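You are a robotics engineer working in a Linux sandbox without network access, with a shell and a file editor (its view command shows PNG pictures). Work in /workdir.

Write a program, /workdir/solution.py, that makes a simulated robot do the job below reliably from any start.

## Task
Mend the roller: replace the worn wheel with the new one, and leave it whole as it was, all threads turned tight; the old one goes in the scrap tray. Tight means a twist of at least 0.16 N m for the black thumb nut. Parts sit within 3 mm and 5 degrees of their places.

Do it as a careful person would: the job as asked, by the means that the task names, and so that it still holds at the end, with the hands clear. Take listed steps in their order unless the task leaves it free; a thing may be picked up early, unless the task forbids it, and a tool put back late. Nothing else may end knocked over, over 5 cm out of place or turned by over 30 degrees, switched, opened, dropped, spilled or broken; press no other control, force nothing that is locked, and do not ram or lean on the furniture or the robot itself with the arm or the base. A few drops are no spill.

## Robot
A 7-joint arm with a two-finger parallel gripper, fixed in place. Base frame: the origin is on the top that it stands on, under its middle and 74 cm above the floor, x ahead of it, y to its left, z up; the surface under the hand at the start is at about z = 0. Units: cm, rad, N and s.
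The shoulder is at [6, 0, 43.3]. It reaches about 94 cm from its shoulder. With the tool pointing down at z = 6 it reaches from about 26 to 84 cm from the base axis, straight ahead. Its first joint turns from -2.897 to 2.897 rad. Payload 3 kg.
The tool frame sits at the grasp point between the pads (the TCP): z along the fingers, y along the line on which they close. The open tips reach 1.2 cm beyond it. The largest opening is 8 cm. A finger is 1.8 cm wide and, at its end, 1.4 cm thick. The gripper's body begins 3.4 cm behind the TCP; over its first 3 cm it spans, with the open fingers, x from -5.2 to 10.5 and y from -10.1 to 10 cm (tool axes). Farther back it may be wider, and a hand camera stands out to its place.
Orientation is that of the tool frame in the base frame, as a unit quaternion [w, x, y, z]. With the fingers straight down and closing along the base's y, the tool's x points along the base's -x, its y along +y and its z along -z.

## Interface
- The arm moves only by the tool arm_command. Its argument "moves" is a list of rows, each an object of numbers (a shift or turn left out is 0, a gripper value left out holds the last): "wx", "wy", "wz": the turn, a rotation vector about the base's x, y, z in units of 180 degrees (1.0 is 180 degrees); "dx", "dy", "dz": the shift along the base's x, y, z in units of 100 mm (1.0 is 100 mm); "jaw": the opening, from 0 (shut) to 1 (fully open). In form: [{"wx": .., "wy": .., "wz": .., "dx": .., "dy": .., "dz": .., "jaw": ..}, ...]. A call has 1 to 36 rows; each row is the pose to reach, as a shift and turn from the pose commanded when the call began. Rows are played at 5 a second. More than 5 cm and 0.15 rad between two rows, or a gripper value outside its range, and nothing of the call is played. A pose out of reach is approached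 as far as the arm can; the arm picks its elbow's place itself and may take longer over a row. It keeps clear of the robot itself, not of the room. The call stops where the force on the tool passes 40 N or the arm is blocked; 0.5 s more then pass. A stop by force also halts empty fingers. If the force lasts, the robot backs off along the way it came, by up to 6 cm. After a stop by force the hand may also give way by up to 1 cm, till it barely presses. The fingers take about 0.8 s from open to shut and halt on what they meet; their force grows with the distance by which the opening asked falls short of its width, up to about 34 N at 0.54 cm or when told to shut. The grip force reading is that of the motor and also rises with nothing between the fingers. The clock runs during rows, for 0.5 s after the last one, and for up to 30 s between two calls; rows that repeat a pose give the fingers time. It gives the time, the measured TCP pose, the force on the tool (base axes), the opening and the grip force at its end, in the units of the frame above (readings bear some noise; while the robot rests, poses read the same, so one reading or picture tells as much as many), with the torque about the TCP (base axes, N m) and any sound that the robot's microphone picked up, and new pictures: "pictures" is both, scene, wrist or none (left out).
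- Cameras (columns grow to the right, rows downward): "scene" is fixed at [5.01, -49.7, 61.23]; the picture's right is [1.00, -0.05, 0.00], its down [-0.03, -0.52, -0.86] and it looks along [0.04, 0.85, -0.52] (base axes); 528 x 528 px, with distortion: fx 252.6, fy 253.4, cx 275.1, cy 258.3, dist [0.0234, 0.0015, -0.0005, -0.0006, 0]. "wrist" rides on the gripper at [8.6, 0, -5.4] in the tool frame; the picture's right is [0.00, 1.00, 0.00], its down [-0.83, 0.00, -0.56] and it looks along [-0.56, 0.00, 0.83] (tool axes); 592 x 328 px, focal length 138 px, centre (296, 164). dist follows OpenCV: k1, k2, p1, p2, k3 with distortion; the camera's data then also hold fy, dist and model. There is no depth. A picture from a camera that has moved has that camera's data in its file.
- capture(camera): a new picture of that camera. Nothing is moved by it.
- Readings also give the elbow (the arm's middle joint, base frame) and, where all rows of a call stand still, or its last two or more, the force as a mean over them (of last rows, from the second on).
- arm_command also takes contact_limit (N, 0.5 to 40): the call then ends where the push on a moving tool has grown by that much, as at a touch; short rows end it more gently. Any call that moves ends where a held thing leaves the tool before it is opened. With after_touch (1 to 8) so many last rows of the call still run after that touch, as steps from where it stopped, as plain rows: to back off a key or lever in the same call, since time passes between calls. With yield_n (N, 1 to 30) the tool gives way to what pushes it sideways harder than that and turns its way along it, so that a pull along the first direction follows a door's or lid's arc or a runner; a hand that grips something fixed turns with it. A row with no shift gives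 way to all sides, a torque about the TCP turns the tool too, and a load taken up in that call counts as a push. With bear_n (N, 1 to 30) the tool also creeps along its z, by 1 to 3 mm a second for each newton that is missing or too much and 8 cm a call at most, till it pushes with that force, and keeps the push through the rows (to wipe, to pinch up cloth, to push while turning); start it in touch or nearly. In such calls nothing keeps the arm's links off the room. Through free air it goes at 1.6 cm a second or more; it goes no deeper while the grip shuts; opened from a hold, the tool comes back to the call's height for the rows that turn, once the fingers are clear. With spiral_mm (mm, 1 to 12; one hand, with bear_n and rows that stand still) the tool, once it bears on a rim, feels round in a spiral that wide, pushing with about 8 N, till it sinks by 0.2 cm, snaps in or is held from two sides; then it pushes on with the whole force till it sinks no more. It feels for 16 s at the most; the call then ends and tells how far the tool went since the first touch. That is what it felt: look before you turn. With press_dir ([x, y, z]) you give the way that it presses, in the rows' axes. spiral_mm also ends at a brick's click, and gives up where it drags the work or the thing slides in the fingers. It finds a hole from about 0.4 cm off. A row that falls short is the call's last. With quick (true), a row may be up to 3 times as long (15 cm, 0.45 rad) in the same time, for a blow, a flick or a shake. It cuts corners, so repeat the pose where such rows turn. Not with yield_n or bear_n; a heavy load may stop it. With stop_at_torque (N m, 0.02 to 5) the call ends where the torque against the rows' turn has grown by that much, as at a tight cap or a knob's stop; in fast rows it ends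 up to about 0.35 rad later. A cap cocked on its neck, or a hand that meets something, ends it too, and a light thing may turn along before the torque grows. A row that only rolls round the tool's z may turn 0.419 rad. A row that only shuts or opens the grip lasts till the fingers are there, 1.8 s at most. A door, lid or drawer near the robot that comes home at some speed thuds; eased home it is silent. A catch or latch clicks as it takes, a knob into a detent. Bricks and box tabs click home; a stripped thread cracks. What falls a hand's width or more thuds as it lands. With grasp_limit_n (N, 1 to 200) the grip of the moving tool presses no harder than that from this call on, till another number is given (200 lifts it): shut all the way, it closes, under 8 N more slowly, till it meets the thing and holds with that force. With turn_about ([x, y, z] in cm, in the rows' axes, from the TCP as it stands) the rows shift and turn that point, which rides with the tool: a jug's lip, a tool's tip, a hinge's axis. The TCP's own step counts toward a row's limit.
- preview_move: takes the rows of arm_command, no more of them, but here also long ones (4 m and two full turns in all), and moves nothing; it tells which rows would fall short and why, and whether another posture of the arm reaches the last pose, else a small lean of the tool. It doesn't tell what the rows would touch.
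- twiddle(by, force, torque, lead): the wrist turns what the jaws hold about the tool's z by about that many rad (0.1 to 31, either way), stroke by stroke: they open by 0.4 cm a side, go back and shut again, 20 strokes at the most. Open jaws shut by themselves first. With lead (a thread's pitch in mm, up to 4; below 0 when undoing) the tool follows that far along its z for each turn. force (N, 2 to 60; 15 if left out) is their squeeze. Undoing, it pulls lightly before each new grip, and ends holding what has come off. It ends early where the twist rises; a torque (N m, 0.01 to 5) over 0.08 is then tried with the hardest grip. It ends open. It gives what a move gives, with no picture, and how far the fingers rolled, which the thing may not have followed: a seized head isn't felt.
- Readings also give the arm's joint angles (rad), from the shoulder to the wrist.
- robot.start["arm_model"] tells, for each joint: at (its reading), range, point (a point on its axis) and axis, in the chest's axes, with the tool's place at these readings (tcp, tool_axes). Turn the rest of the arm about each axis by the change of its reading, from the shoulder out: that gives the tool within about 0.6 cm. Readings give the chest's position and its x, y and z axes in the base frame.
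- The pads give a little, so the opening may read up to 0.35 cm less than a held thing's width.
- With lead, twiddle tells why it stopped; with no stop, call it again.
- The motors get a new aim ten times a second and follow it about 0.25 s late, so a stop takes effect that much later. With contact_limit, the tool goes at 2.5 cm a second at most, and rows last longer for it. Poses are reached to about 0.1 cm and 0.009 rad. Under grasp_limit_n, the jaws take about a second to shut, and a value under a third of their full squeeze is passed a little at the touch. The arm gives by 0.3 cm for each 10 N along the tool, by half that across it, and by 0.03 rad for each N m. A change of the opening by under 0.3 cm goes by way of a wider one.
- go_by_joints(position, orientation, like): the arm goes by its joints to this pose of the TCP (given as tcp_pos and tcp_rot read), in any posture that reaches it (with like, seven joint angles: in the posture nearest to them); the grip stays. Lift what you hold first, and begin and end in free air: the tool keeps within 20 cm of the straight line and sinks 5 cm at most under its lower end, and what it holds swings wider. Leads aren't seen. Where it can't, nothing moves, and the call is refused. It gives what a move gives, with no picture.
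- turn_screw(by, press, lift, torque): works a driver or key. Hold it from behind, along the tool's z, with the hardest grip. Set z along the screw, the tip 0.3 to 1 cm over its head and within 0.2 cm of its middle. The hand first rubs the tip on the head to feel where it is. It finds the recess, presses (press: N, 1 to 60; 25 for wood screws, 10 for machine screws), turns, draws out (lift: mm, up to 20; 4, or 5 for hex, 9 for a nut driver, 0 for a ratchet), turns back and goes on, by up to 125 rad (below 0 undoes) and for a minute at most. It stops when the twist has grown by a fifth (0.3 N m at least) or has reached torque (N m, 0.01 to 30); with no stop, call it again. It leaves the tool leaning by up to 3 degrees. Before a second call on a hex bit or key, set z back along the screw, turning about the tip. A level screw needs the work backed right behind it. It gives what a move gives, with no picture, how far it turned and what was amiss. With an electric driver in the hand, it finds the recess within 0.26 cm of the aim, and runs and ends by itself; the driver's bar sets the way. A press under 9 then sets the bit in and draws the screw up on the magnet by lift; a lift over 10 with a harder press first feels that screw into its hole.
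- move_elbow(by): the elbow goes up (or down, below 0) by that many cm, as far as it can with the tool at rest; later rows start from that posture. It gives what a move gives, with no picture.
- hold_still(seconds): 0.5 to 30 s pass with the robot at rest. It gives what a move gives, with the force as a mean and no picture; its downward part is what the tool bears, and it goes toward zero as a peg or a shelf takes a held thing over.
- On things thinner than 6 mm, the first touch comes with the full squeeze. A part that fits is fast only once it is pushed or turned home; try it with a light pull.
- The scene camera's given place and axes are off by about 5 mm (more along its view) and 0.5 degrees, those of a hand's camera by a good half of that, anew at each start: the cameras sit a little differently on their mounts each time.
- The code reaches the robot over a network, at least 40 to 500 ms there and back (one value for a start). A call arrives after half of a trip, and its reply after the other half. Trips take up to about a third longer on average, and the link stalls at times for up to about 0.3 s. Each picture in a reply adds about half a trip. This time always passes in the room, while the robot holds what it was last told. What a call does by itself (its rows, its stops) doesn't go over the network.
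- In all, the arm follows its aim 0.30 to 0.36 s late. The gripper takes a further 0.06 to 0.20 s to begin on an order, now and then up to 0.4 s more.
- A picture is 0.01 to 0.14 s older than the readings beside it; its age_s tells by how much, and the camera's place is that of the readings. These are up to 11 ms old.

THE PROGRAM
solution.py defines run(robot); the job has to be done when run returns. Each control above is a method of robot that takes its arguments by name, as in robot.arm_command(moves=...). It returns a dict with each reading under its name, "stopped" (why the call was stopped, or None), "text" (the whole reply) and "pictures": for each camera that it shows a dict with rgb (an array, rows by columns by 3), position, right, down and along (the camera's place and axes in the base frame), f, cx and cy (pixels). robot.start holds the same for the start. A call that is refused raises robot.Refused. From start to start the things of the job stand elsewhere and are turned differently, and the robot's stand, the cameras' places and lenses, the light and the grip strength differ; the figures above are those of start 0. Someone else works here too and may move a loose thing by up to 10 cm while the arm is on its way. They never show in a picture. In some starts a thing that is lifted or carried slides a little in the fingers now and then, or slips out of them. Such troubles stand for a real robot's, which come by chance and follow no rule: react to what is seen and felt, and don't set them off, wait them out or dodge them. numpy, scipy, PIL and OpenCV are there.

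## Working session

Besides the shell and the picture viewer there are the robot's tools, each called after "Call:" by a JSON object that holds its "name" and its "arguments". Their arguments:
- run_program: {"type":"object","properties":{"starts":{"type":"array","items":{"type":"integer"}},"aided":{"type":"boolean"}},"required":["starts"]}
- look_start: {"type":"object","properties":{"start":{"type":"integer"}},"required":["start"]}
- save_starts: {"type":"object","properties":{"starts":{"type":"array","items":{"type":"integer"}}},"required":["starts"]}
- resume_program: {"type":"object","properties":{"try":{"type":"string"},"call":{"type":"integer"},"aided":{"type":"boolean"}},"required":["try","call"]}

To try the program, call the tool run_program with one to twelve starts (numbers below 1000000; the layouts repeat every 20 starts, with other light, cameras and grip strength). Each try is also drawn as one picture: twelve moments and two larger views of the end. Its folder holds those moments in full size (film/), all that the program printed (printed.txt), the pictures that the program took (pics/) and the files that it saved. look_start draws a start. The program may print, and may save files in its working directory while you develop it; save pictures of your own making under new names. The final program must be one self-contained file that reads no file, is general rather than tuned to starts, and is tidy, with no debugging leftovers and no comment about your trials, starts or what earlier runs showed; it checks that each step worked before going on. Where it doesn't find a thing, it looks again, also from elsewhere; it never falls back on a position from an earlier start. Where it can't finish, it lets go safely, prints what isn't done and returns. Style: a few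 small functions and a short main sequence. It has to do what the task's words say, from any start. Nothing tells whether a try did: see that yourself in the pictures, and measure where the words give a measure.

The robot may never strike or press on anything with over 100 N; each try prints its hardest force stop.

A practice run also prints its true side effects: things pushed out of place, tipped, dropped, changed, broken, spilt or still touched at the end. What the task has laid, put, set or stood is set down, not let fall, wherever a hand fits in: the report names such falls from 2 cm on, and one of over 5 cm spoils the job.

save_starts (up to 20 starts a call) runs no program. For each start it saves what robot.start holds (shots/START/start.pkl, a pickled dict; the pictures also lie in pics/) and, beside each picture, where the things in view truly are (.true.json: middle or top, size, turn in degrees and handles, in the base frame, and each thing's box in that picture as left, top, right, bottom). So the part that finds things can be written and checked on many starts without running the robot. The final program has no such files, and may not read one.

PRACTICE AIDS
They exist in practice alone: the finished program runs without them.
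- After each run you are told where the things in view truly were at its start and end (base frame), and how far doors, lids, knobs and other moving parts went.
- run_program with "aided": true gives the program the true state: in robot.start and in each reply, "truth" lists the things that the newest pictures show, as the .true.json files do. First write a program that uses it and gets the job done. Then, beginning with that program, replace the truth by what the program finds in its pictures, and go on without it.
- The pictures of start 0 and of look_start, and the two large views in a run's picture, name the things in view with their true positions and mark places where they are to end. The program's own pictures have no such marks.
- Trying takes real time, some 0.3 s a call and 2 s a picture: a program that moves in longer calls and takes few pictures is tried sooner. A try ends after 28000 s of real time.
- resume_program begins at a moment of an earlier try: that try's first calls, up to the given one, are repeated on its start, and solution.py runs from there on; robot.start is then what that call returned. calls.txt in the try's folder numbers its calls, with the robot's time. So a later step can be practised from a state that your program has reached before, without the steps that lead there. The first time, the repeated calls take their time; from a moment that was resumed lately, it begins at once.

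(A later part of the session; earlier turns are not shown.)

View /workdir/v/scenes.png

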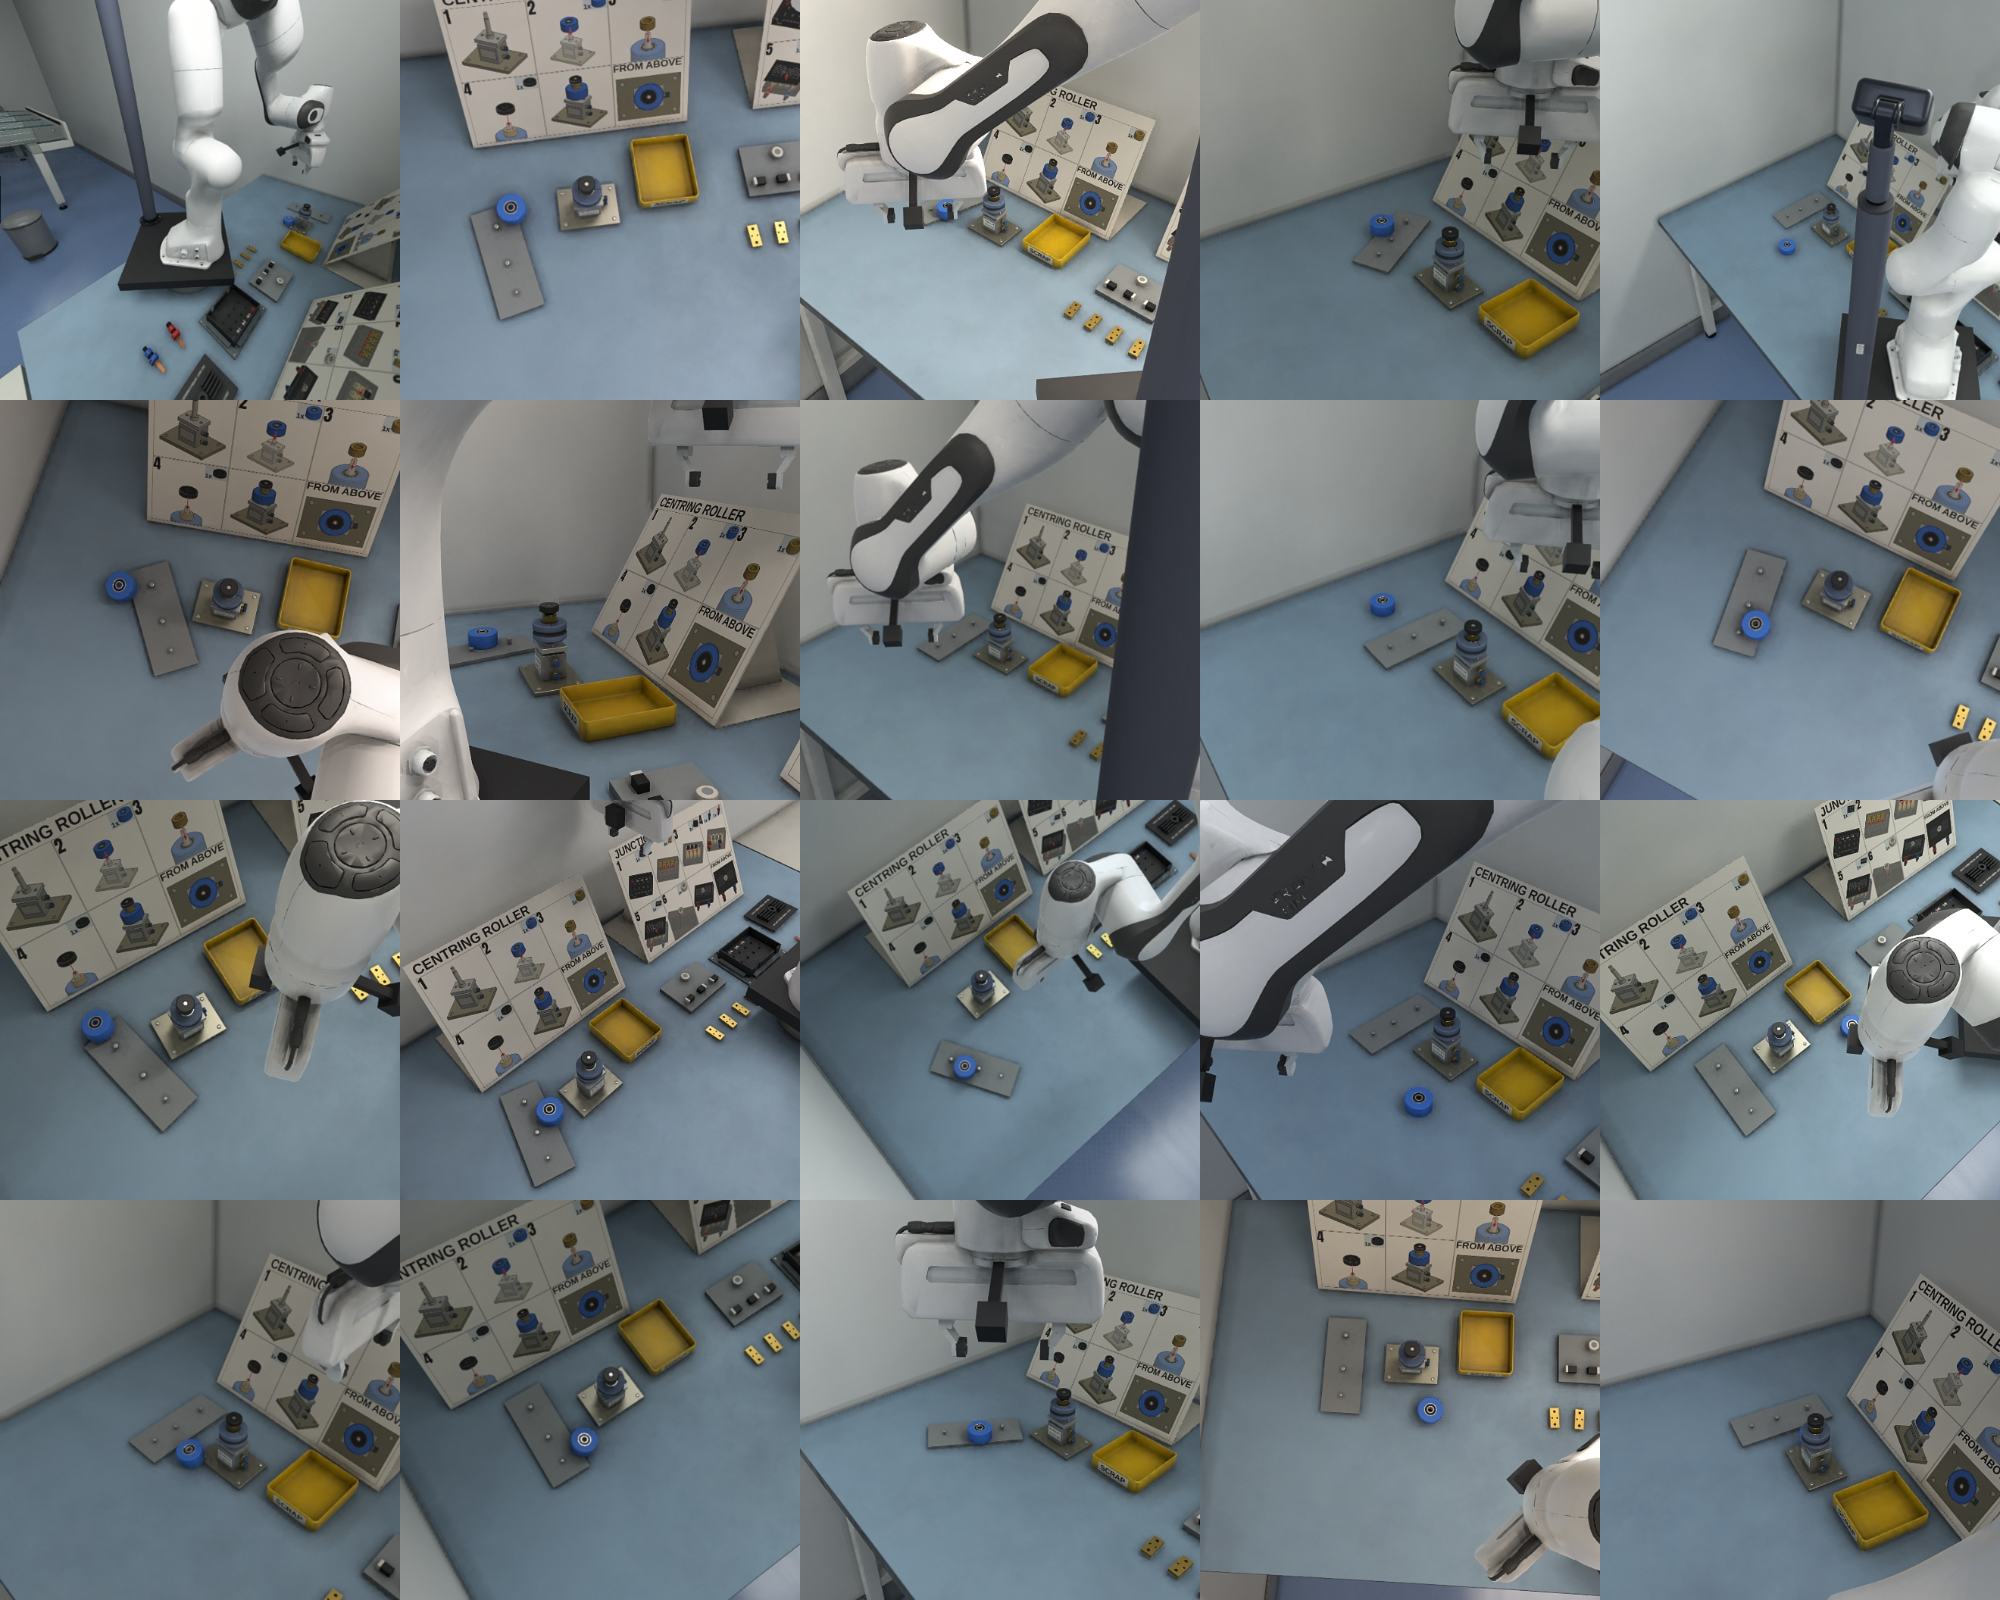

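View /workdir/v/wrists.png

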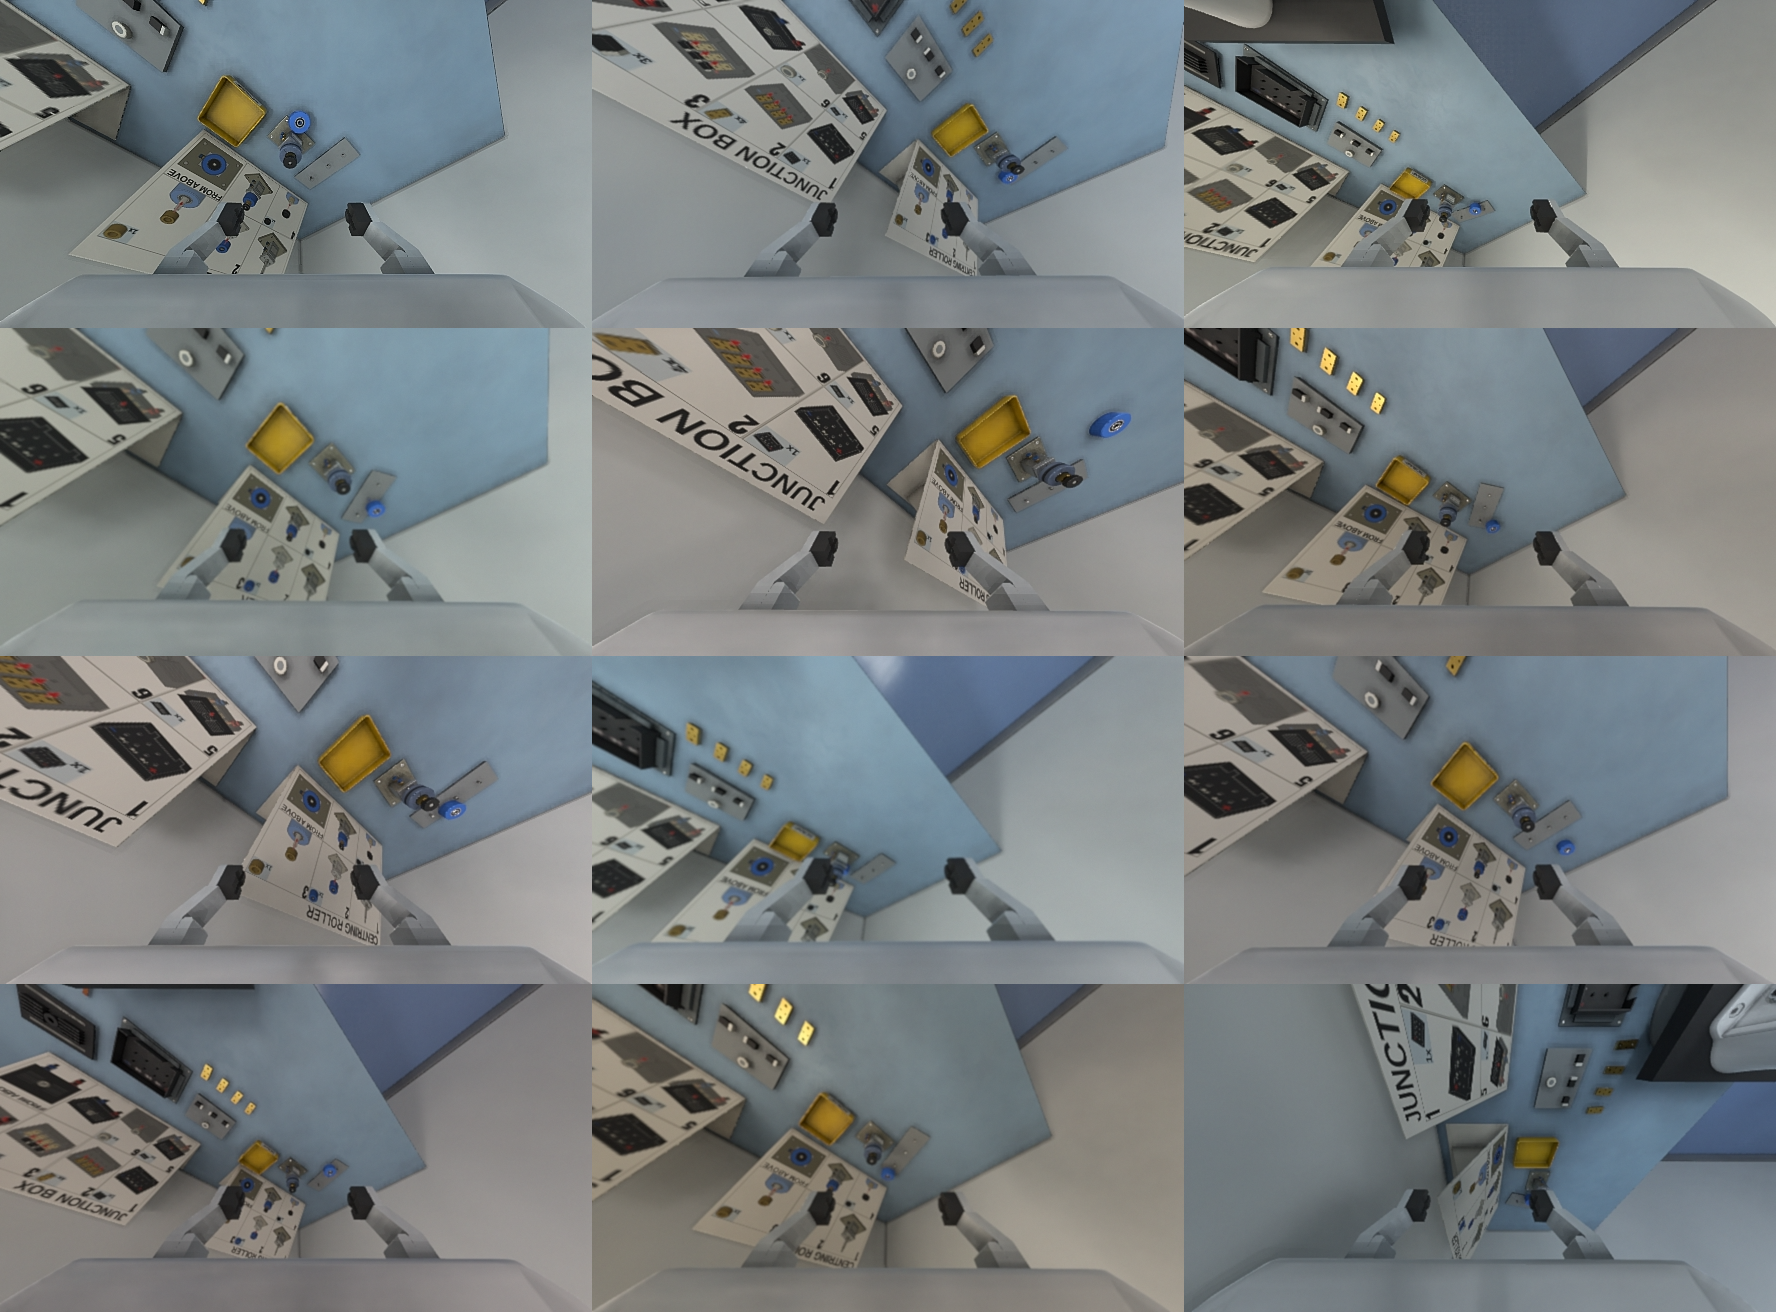

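```bash
cd /workdir; python3 -c "
import pickle, json, numpy as np, cv2
def crop(s,x0,y0,x1,y1,k):
    d=pickle.load(open(f'shots/{s}/start.pkl','rb'))
    return cv2.resize(d['pictures']['scene']['rgb'][y0:y1,x0:x1],None,fx=k,fy=k,interpolation=cv2.INTER_CUBIC)[...,::-1]
cv2.imwrite('v/a.png',crop(6,40,100,528,460,3))
cv2.imwrite('v/b.png',crop(1,50,0,420,440,3))
"
```

```text
(no output)
```

View /workdir/v/a.png

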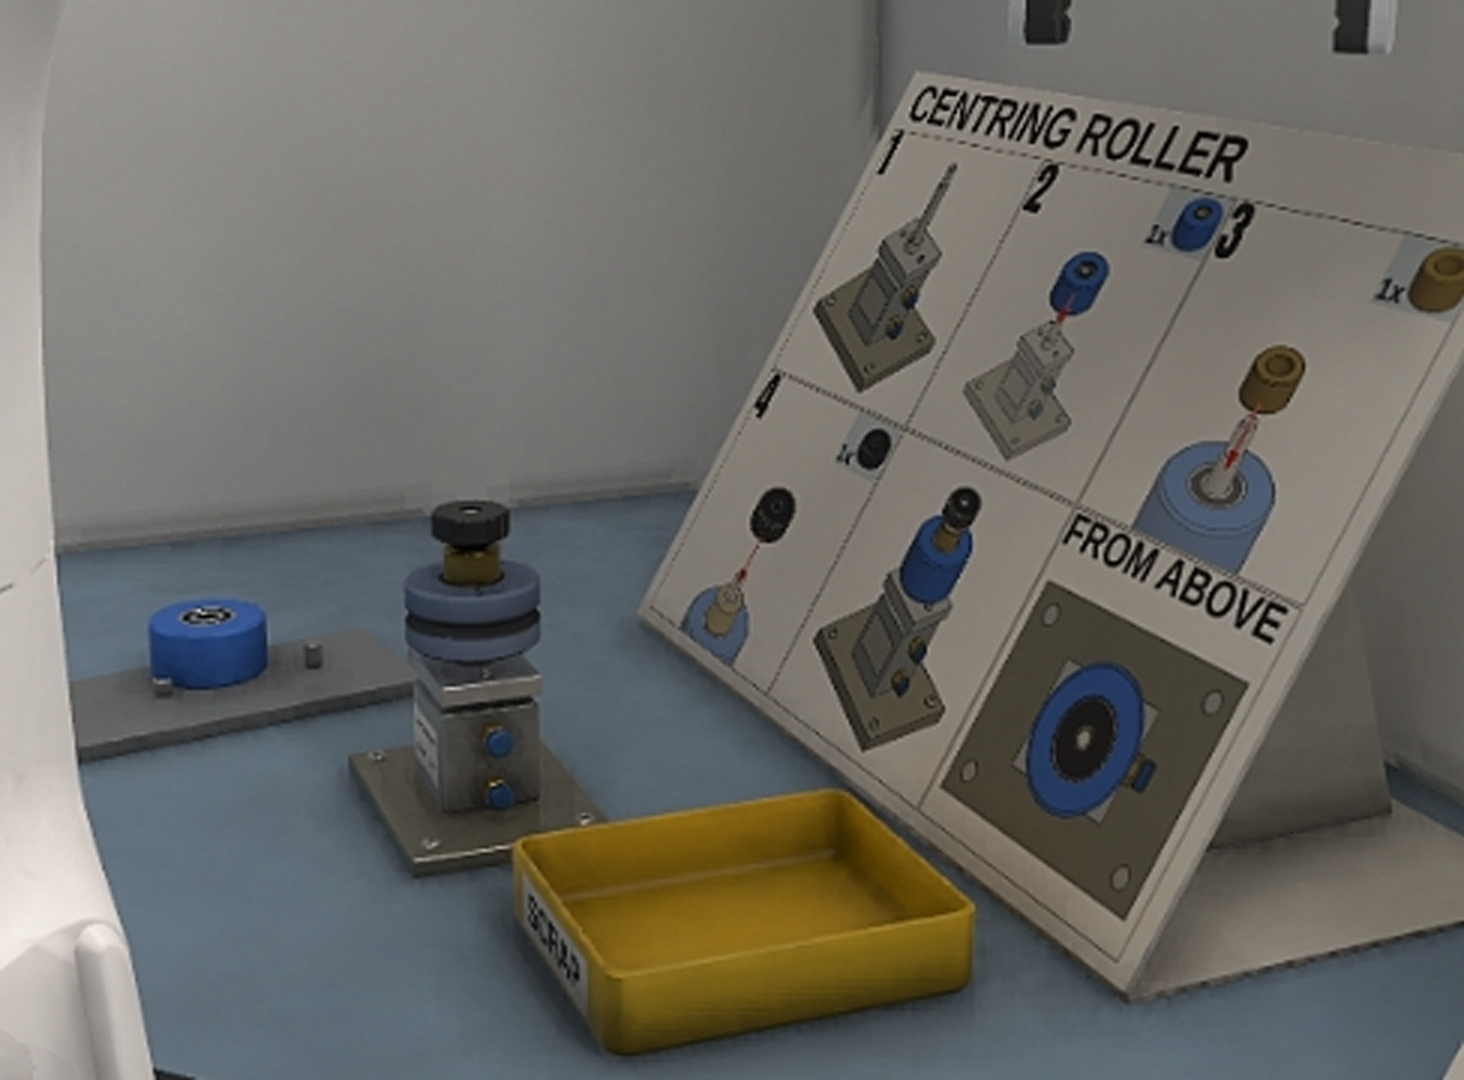

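View /workdir/v/b.png

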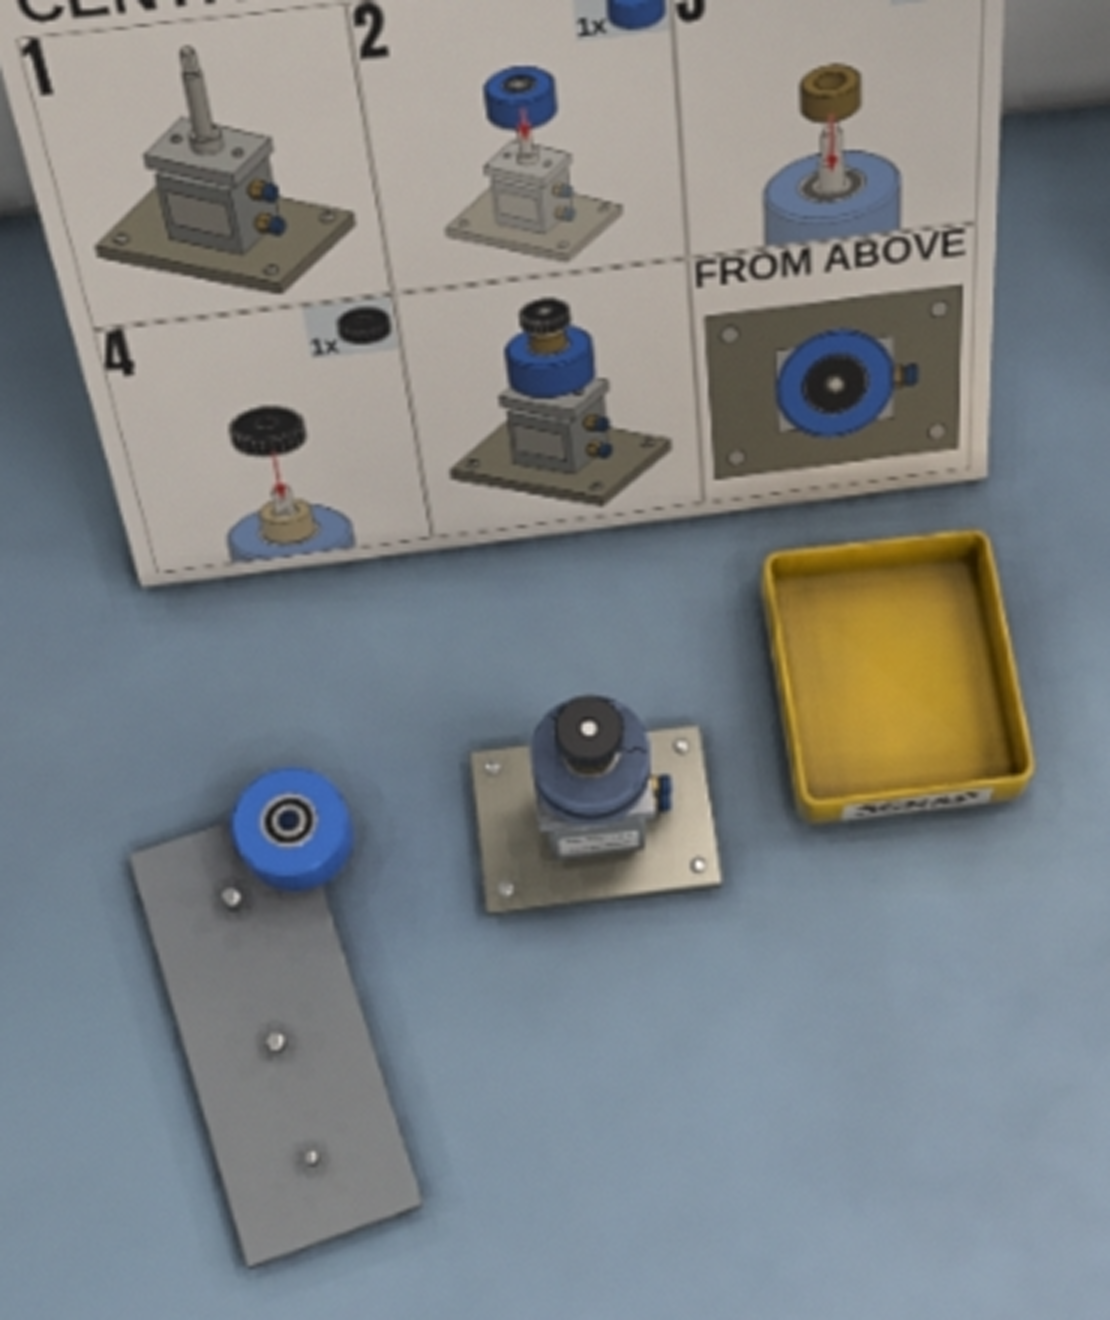

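```bash
cd /workdir; python3 -c "
import pickle, numpy as np
for s in range(0,20,3):
    d=pickle.load(open(f'shots/{s}/start.pkl','rb')); w=d['pictures']['wrist']; c=d['pictures']['scene']
    print(s, (w['position']-d['tcp_pos']).round(2), w['along'], w['right'], w['cx'], w['cy'], '|', c['f'], c.get('dist'), d['chest position'], d['joint angles'])
"
mkdir -p dev; cat > dev/base.py <<'EOF'
import numpy as np, cv2, pickle, time
from scipy.spatial.transform import Rotation as Rot

def down(yaw, lean=0.0):
    return Rot.from_euler('z', yaw) * Rot.from_euler('y', np.pi - lean)

class Arm:
    def __init__(s, robot):
        s.r = robot; s.last = robot.start; s.log=[]
    def take(s, rep, name=''):
        s.last = rep
        return rep
    @property
    def p(s): return np.array(s.last['tcp_pos'], float)
    @property
    def R(s):
        w,x,y,z = s.last['tcp_rot']; return Rot.from_quat([x,y,z,w])
    def rows(s, p=None, R=None, step=3.0, turn=0.13, jaw=None):
        d = np.zeros(3) if p is None else np.asarray(p,float)-s.p
        w = np.zeros(3) if R is None else (R*s.R.inv()).as_rotvec()
        n = max(1,int(np.ceil(max(np.linalg.norm(d)/step, np.linalg.norm(w)/turn))))
        out=[]
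        for i in range(1,n+1):
            r = dict(zip(('dx','dy','dz','wx','wy','wz'), [float(v) for v in np.r_[d/10, w/np.pi]*i/n]))
            if jaw is not None: r['jaw']=float(jaw)
            out.append(r)
        return out
    def go(s, p=None, R=None, step=3.0, jaw=None, hold=1, **kw):
        rows = s.rows(p,R,step,jaw=jaw); rows += [rows[-1]]*hold
        return s.take(s.r.arm_command(moves=rows, **kw))
    def jaw(s, j, **kw):
        return s.take(s.r.arm_command(moves=[{'jaw':float(j)}], **kw))
    def show(s, tag):
        print('##',tag, '|', ' | '.join(l for l in s.last['text'].split('\n') if not l.startswith(('chest','elbow'))))
def truth(rep, name):
    for t in rep.get('truth',[]):
        if t['name']==name and 'centre' in t: return t
EOF
cat > dev/e1.py <<'EOF'
def run(robot):
    a = Arm(robot)
    print(type(robot.start['truth']))
    c = np.array(truth(robot.start,'black thumb nut')['centre'])
    print(c)
    yaw0 = np.arctan2(c[1], c[0]-6)
    a.go([c[0],c[1],30], down(yaw0)); a.show('above')
    for z in (22,15):
        a.go([c[0],c[1],z], down(yaw0), pictures='wrist'); a.show('view')
    for dy in (1.57,-1.57,0):
        a.go([c[0],c[1],15], down(yaw0+dy), pictures='wrist'); a.show('view')
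    a.go([c[0],c[1],12.0], down(yaw0), jaw=0.6, pictures='wrist'); a.show('down')
    a.jaw(0, grasp_limit_n=15, pictures='both'); a.show('grip')
    a.take(robot.hold_still(seconds=1)); a.show('still')
    for i in range(5):
        a.take(robot.twiddle(by=-6.3, force=20, lead=-1.25)); a.show('tw')
        r=robot.capture(camera='wrist'); print(truth(r,'black thumb nut'))
EOF
cat dev/base.py dev/e1.py > solution.py
```

```text
0 [-8.48 -0.06  5.46] [ 5.609e-01 -1.000e-04 -8.278e-01] [-2.e-04  1.e+00 -3.e-04] 296.0 164.0 | 252.6 [ 0.0234  0.0015 -0.0005 -0.0006  0.    ] [0.0, 0.02, 43.3] [0.468, -0.066, 0.044, 2.51, 0.005, 0.698, 0.508]
3 [-8.55 -0.12  5.45] [ 0.5636 -0.0012 -0.826 ] [ 1.4e-03  1.0e+00 -5.0e-04] 296.0 164.0 | 642.5 [ 0.0234  0.0015 -0.0005 -0.0006  0.    ] [0.01, 0.01, 43.3] [0.387, -0.124, 0.045, 2.562, 0.009, 0.703, 0.428]
6 [-8.7  -0.17  5.44] [ 5.617e-01  3.000e-04 -8.274e-01] [-2.e-04  1.e+00  2.e-04] 296.0 164.0 | 726.9 [ 0.0234  0.0015 -0.0005 -0.0006  0.    ] [-0.0, 0.0, 43.29] [0.342, -0.243, -0.757, 2.59, -0.246, 0.747, -0.218]
9 [-8.71 -0.16  5.42] [ 0.5632 -0.0021 -0.8264] [ 8.0e-04  1.0e+00 -1.8e-03] 296.0 164.0 | 726.9 [ 0.0234  0.0015 -0.0005 -0.0006  0.    ] [0.01, 0.01, 43.3] [0.798, -0.407, 0.023, 2.56, 0.01, 0.988, 0.813]
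12 [-8.5  -0.1   5.44] [ 5.622e-01 -4.000e-04 -8.270e-01] [-1.e-04  1.e+00 -6.e-04] 296.0 164.0 | 726.9 [ 0.0234  0.0015 -0.0005 -0.0006  0.    ] [0.02, 0.02, 43.3] [1.264, -0.063, 0.038, 2.484, 0.003, 0.721, 1.299]
15 [-8.78  0.04  5.43] [ 5.628e-01 -7.000e-04 -8.265e-01] [ 3.e-04  1.e+00 -6.e-04] 296.0 164.0 | 673.2 [ 0.0234  0.0015 -0.0005 -0.0006  0.    ] [-0.0, -0.0, 43.3] [0.033, -0.377, -0.621, 2.484, -0.262, 0.984, -0.408]
18 [-8.54 -0.14  5.41] [ 5.621e-01  3.000e-04 -8.271e-01] [6.e-04 1.e+00 7.e-04] 296.0 164.0 | 649.2 [ 0.0234  0.0015 -0.0005 -0.0006  0.    ] [0.01, 0.0, 43.3] [0.833, -0.483, 0.016, 2.688, 0.009, 0.937, 0.841]
```

Call:
{"name": "run_program", "arguments": {"starts": [0], "aided": true}}

```text
start 0: the program ran to its end; ended at 33 s after 19 calls; force stops 0; side effects: none; picture: runs/002_start0/film.png
truly, at the start (base frame, cm): new wheel middle [48.2, 23.3, 1.9], turned 1.0 degrees; brass collar middle [53.6, 21.3, 10.2], turned -135.0 degrees; black thumb nut middle [53.6, 21.3, 11.6], turned -135.0 degrees; worn wheel middle [53.6, 21.3, 8.3], turned -135.0 degrees; scrap tray top [46.5, 7.2, 0.4], turned -135.0 degrees; scrap tray middle [46.5, 7.2, 1.5], turned -135.0 degrees; roller parts board middle [62.8, 31.9, 1.0], turned -135.0 degrees; roller leaflet middle [72.3, 5.7, 13.3], turned -136.0 degrees; brass terminal block middle [26.0, 7.2, 0.5], turned -132.0 degrees; bypass diode middle [31.0, -1.9, 1.5], turned -135.0 degrees; brass terminal block middle [22.5, 3.7, 0.5], turned -137.0 degrees; bypass diode middle [27.8, -5.2, 1.5], turned 45.0 degrees
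truly, at the end (base frame, cm): new wheel middle [48.2, 23.3, 1.9], turned 1.0 degrees; brass collar middle [53.6, 21.3, 10.2], turned -135.0 degrees; black thumb nut middle [53.6, 21.3, 11.6], turned -135.0 degrees; worn wheel middle [53.6, 21.3, 8.3], turned -135.0 degrees; scrap tray top [46.5, 7.2, 0.4], turned -135.0 degrees; roller parts board middle [62.8, 31.9, 1.0], turned -135.0 degrees; scrap tray middle [46.5, 7.2, 1.5], turned -135.0 degrees; roller leaflet middle [72.3, 5.7, 13.3], turned -136.0 degrees; brass terminal block middle [26.0, 7.2, 0.5], turned -132.0 degrees; bypass diode middle [31.0, -1.9, 1.5], turned -135.0 degrees; brass terminal block middle [22.5, 3.7, 0.5], turned -137.0 degrees; bypass diode middle [27.8, -5.2, 1.5], turned 45.0 degrees; white breather vent middle [31.5, -8.9, 1.5], turned -135.0 degrees; diode board middle [29.6, -6.9, 0.6], turned -135.0 degrees; brass terminal block middle [19.0, 0.1, 0.5], turned -135.0 degrees; bypass diode middle [24.5, -8.4, 1.5], turned -135.0 degrees
, 0.773, 0.002] | wrist_force: [-0.1, -0.4, -0.2] | mean force: [0.09, -0.08, 0.07] | ft_torque: [-0.02, 0.02, 0.0] | finger_gap: 0.01 | grip_force: 0.2 | joint angles: [-0.89, 1.368, 1.319, 2.187, -1.553, 1.25, -3.639] | fingers rolled: 0.0 | strokes: 0 | stopped: the jaws are shut, and hold nothing
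{'name': 'black thumb nut', 'centre': [53.6, 21.3, 11.6], 'size': [3.0, 2.8, 1.4], 'yaw': -135.0, 'tilt': 0, 'foot_top_z': [10.9, 12.3]}
## tw | clock: 25.9 | tcp_pos: [53.51, 21.38, 15.04] | tcp_rot: [0.004, 0.635, 0.773, 0.002] | wrist_force: [-0.4, 0.0, 0.5] | mean force: [0.24, 0.18, 0.18] | ft_torque: [-0.03, -0.02, 0.01] | finger_gap: 0.01 | grip_force: 0.0 | joint angles: [-0.89, 1.368, 1.319, 2.187, -1.553, 1.25, -3.639] | fingers rolled: 0.0 | strokes: 0 | stopped: the jaws are shut, and hold nothing
{'name': 'black thumb nut', 'centre': [53.6, 21.3, 11.6], 'size': [3.0, 2.8, 1.4], 'yaw': -135.0, 'tilt': 0, 'foot_top_z': [10.9, 12.3]}
## tw | clock: 28.3 | tcp_pos: [53.51, 21.38, 15.04] | tcp_rot: [0.004, 0.635, 0.773, 0.002] | wrist_force: [0.2, -0.5, -0.2] | mean force: [-0.11, 0.16, -0.18] | ft_torque: [0.01, 0.02, 0.03] | finger_gap: 0.01 | grip_force: 0.1 | joint angles: [-0.89, 1.368, 1.319, 2.187, -1.553, 1.25, -3.639] | fingers rolled: 0.0 | strokes: 0 | stopped: the jaws are shut, and hold nothing
{'name': 'black thumb nut', 'centre': [53.6, 21.3, 11.6], 'size': [3.0, 2.8, 1.4], 'yaw': -135.0, 'tilt': 0, 'foot_top_z': [10.9, 12.3]}
## tw | clock: 30.6 | tcp_pos: [53.51, 21.38, 15.04] | tcp_rot: [0.004, 0.635, 0.773, 0.002] | wrist_force: [-0.2, 0.7, -0.5] | mean force: [0.16, 0.11, -0.06] | ft_torque: [-0.02, 0.0, -0.01] | finger_gap: 0.01 | grip_force: 0.1 | joint angles: [-0.89, 1.368, 1.319, 2.187, -1.553, 1.25, -3.639] | fingers rolled: 0.0 | strokes: 0 | stopped: the jaws are shut, and hold nothing
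{'name': 'black thumb nut', 'centre': [53.6, 21.3, 11.6], 'size': [3.0, 2.8, 1.4], 'yaw': -135.0, 'tilt': 0, 'foot_top_z': [10.9, 12.3]}
## tw | clock: 32.9 | tcp_pos: [53.51, 21.38, 15.04] | tcp_rot: [0.004, 0.635, 0.773, 0.002] | wrist_force: [0.2, 0.8, -0.3] | mean force: [0.12, 0.12, 0.08] | ft_torque: [0.03, 0.04, -0.02] | finger_gap: 0.01 | grip_force: 0.0 | joint angles: [-0.89, 1.368, 1.319, 2.187, -1.553, 1.25, -3.639] | fingers rolled: 0.0 | strokes: 0 | stopped: the jaws are shut, and hold nothing
{'name': 'black thumb nut', 'centre': [53.6, 21.3, 11.6], 'size': [3.0, 2.8, 1.4], 'yaw': -135.0, 'tilt': 0, 'foot_top_z': [10.9, 12.3]}
```

```bash
cd /workdir; cut -c1-420 runs/002_start0/printed.txt | head -13; ls runs/002_start0 runs/002_start0/pics; cat runs/002_start0/calls.txt | cut -c1-200 | head -12
```

```text
<class 'list'>
[53.6 21.3 11.6]
## above | clock: 1.7 | tcp_pos: [53.67, 21.35, 30.09] | tcp_rot: [-0.003, -0.209, 0.978, -0.001] | wrist_force: [0.2, 0.1, 0.5] | ft_torque: [0.01, 0.03, 0.01] | finger_gap: 8.01 | grip_force: 0.1 | joint angles: [0.415, 0.11, 0.005, 2.297, 0.0, 0.74, 0.0] | joints allow a turn about the tool's z of: [2.094, -3.665]
## view | clock: 3.2 | tcp_pos: [53.61, 21.18, 21.84] | tcp_rot: [0.003, -0.208, 0.978, -0.001] | wrist_force: [0.3, 0.2, -0.3] | ft_torque: [0.0, 0.02, 0.03] | finger_gap: 8.01 | grip_force: 0.1 | joint angles: [0.412, 0.278, 0.007, 2.332, -0.012, 0.527, 0.009] | joints allow a turn about the tool's z of: [2.793, -4.363]
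## view | clock: 4.8 | tcp_pos: [53.53, 21.42, 14.94] | tcp_rot: [0.001, -0.208, 0.978, 0.001] | wrist_force: [-0.6, 0.1, -1.1] | ft_torque: [0.03, -0.01, 0.04] | finger_gap: 8.01 | grip_force: 0.1 | joint angles: [0.408, 0.452, 0.014, 2.304, -0.01, 0.384, 0.01] | joints allow a turn about the tool's z of: [2.793, -4.363]
## view | clock: 8.3 | tcp_pos: [53.63, 21.17, 15.18] | tcp_rot: [0.001, 0.84, -0.543, 0.002] | wrist_force: [0.2, -0.8, -0.3] | ft_torque: [0.0, 0.01, 0.02] | finger_gap: 8.01 | grip_force: 0.0 | joint angles: [0.063, 0.475, 0.314, 2.293, -0.365, 0.419, -1.312] | joints allow a turn about the tool's z of: [4.363, -2.793]
## view | clock: 14.1 | tcp_pos: [53.53, 21.39, 14.99] | tcp_rot: [0.004, 0.635, 0.773, 0.002] | wrist_force: [0.0, -0.1, -0.4] | ft_torque: [0.01, -0.01, 0.04] | finger_gap: 8.01 | grip_force: 0.1 | joint angles: [-0.85, 1.237, 1.258, 2.189, -1.47, 1.129, -3.644] | out of reach, approached as far as the arm can: row 24 (row 24: joint 7 at its end (1 is at the shoulder); short by 0.1 cm and 0.105 rad) | joints allow 
## view | clock: 15.0 | tcp_pos: [53.52, 21.36, 15.05] | tcp_rot: [0.003, 0.635, 0.773, 0.002] | wrist_force: [0.6, -0.8, -0.2] | ft_torque: [-0.02, 0.02, -0.03] | finger_gap: 8.01 | grip_force: 0.1 | joint angles: [-0.892, 1.37, 1.319, 2.187, -1.553, 1.251, -3.641] | out of reach, approached as far as the arm can: row 1 (row 1: joint 7 at its end (1 is at the shoulder); short by 0.1 cm and 0.122 rad) | joints allow 
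## down | clock: 16.6 | tcp_pos: [53.52, 21.38, 15.04] | tcp_rot: [0.004, 0.635, 0.773, 0.002] | wrist_force: [-0.1, -0.5, -0.8] | ft_torque: [0.01, 0.0, 0.01] | finger_gap: 4.8 | grip_force: 0.1 | joint angles: [-0.89, 1.368, 1.319, 2.187, -1.553, 1.25, -3.639] | out of reach, approached as far as the arm can: row 1 (row 1: joint 7 at its end (1 is at the shoulder); short by 0.2 cm and 0.122 rad) | joints allow a tu
## grip | clock: 19.8 | tcp_pos: [53.51, 21.38, 15.04] | tcp_rot: [0.004, 0.635, 0.773, 0.002] | wrist_force: [-0.4, 0.9, 0.9] | mean force: [-0.08, -0.01, -0.11] | ft_torque: [-0.01, 0.01, 0.0] | finger_gap: 0.01 | grip_force: 0.0 | joint angles: [-0.89, 1.368, 1.319, 2.187, -1.553, 1.25, -3.639] | joints allow a turn about the tool's z of: [5.76, 0.0]
## still | clock: 21.4 | tcp_pos: [53.51, 21.38, 15.04] | tcp_rot: [0.004, 0.635, 0.773, 0.002] | wrist_force: [0.1, 0.7, -0.4] | mean force: [0.04, -0.18, -0.17] | ft_torque: [0.0, -0.01, 0.0] | finger_gap: 0.01 | grip_force: 0.0 | joint angles: [-0.89, 1.368, 1.319, 2.187, -1.553, 1.25, -3.639]
## tw | clock: 23.6 | tcp_pos: [53.51, 21.38, 15.04] | tcp_rot: [0.004, 0.635, 0.773, 0.002] | wrist_force: [-0.1, -0.4, -0.2] | mean force: [0.09, -0.08, 0.07] | ft_torque: [-0.02, 0.02, 0.0] | finger_gap: 0.01 | grip_force: 0.2 | joint angles: [-0.89, 1.368, 1.319, 2.187, -1.553, 1.25, -3.639] | fingers rolled: 0.0 | strokes: 0 | stopped: the jaws are shut, and hold nothing
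{'name': 'black thumb nut', 'centre': [53.6, 21.3, 11.6], 'size': [3.0, 2.8, 1.4], 'yaw': -135.0, 'tilt': 0, 'foot_top_z': [10.9, 12.3]}
runs/002_start0:
calls.txt
film
film.png
pics
printed.txt
solution.py

runs/002_start0/pics:
000_scene.json
000_scene.png
000_wrist.json
000_wrist.png
002_wrist.json
002_wrist.png
003_wrist.json
003_wrist.png
004_wrist.json
004_wrist.png
006_wrist.json
006_wrist.png
008_wrist.json
008_wrist.png
009_wrist.json
009_wrist.png
010_scene.json
010_scene.png
010_wrist.json
010_wrist.png
013_wrist.json
013_wrist.png
016_wrist.json
016_wrist.png
018_wrist.json
018_wrist.png
020_wrist.json
020_wrist.png
023_wrist.json
023_wrist.png
1 1.7 s arm_command
2 3.2 s arm_command
3 4.8 s arm_command
4 8.3 s arm_command
5 14.1 s arm_command
6 15.0 s arm_command
7 16.6 s arm_command
8 19.8 s arm_command
9 21.4 s hold_still
10 23.6 s twiddle
11 23.7 s capture
12 25.9 s twiddle
```

```bash
cd /workdir; cat > dev/mont.py <<'EOF'
import sys, cv2, numpy as np
# usage: mont.py out cols scale x0,y0,x1,y1 files...
out, cols, k, box = sys.argv[1], int(sys.argv[2]), float(sys.argv[3]), sys.argv[4]
ims=[]
for f in sys.argv[5:]:
    im=cv2.imread(f)
    if box!='-':
        x0,y0,x1,y1=map(int,box.split(',')); im=im[y0:y1,x0:x1]
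    im=cv2.resize(im,None,fx=k,fy=k,interpolation=cv2.INTER_CUBIC if k>1 else cv2.INTER_AREA)
    cv2.putText(im,f.split('/')[-1][:12],(3,12),0,0.4,(0,255,255),1)
    ims.append(im)
h=max(i.shape[0] for i in ims); w=max(i.shape[1] for i in ims)
ims=[cv2.copyMakeBorder(i,0,h-i.shape[0],0,w-i.shape[1],0) for i in ims]
while len(ims)%cols: ims.append(np.zeros_like(ims[0]))
cv2.imwrite(out,np.vstack([np.hstack(ims[i:i+cols]) for i in range(0,len(ims),cols)]))
EOF
python3 dev/mont.py v/a.png 2 3 180,60,420,280 runs/002_start0/pics/00[2346]_wrist.png; grep -h 'allow' runs/002_start0/printed.txt | head -1 | cut -c1-10; cat runs/002_start0/pics/003_wrist.json
```

```text
## above |
{"position": [45.81, 17.84, 20.37], "right": [-0.4078, 0.9131, 0.0026], "down": [0.7556, 0.3359, 0.5623], "along": [0.5125, 0.2312, -0.827], "f": 138.2, "cx": 296.0, "cy": 164.0, "age_s": 0.055}
```

View /workdir/v/a.png

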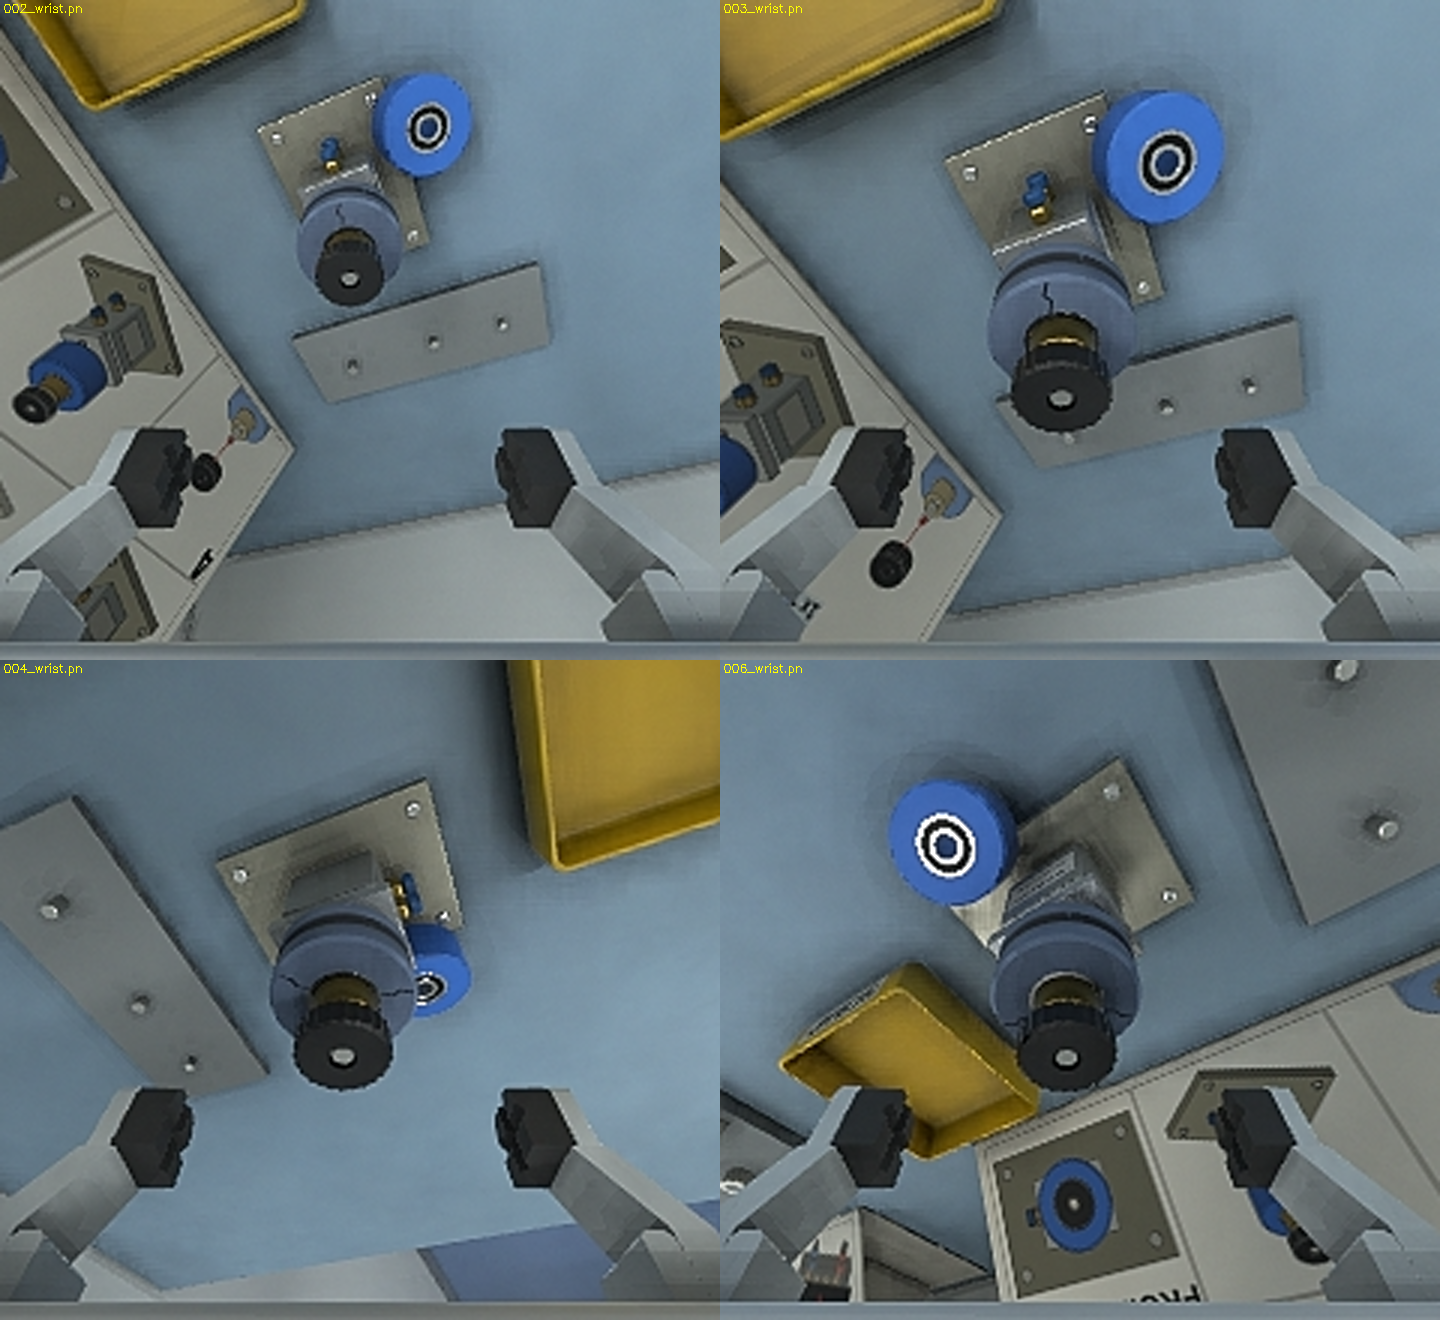

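```bash
cd /workdir; python3 - <<'EOF'
s=open('dev/base.py').read()
s=s.replace("if not l.startswith(('chest','elbow'))","if not l.startswith(('chest','elbow','joint'))")
open('dev/base.py','w').write(s)
EOF
cat > dev/e1.py <<'EOF'
def run(robot):
    a = Arm(robot)
    c = np.array(truth(robot.start,'black thumb nut')['centre'])
    yaw0 = np.arctan2(c[1], c[0]-6)
    a.go([c[0],c[1],30], down(yaw0)); a.show('above')
    for i in range(4):
        a.go([c[0],c[1],15], down(yaw0)); a.show('view')
    a.take(robot.hold_still(seconds=2)); a.show('still')
    for i in range(3):
        a.take(robot.arm_command(moves=[{'dx':0.003}])); a.show('dx .03')
    for i in range(3):
        a.take(robot.arm_command(moves=[{'dx':-0.003}])); a.show('dx -.03')
    a.go([c[0],c[1],12.1], down(yaw0), jaw=0.6, pictures='wrist'); a.show('down')
    a.jaw(0, grasp_limit_n=15, pictures='wrist'); a.show('grip')
    a.take(robot.hold_still(seconds=1)); a.show('still')
    for i in range(7):
        a.take(robot.twiddle(by=-6.3, force=20, lead=-1.25)); a.show('tw')
        r=robot.capture(camera='wrist'); print(truth(r,'black thumb nut'))
        if a.last['finger_gap']<3.1: break
EOF
cat dev/base.py dev/e1.py > solution.py
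```

```text
(no output)
```

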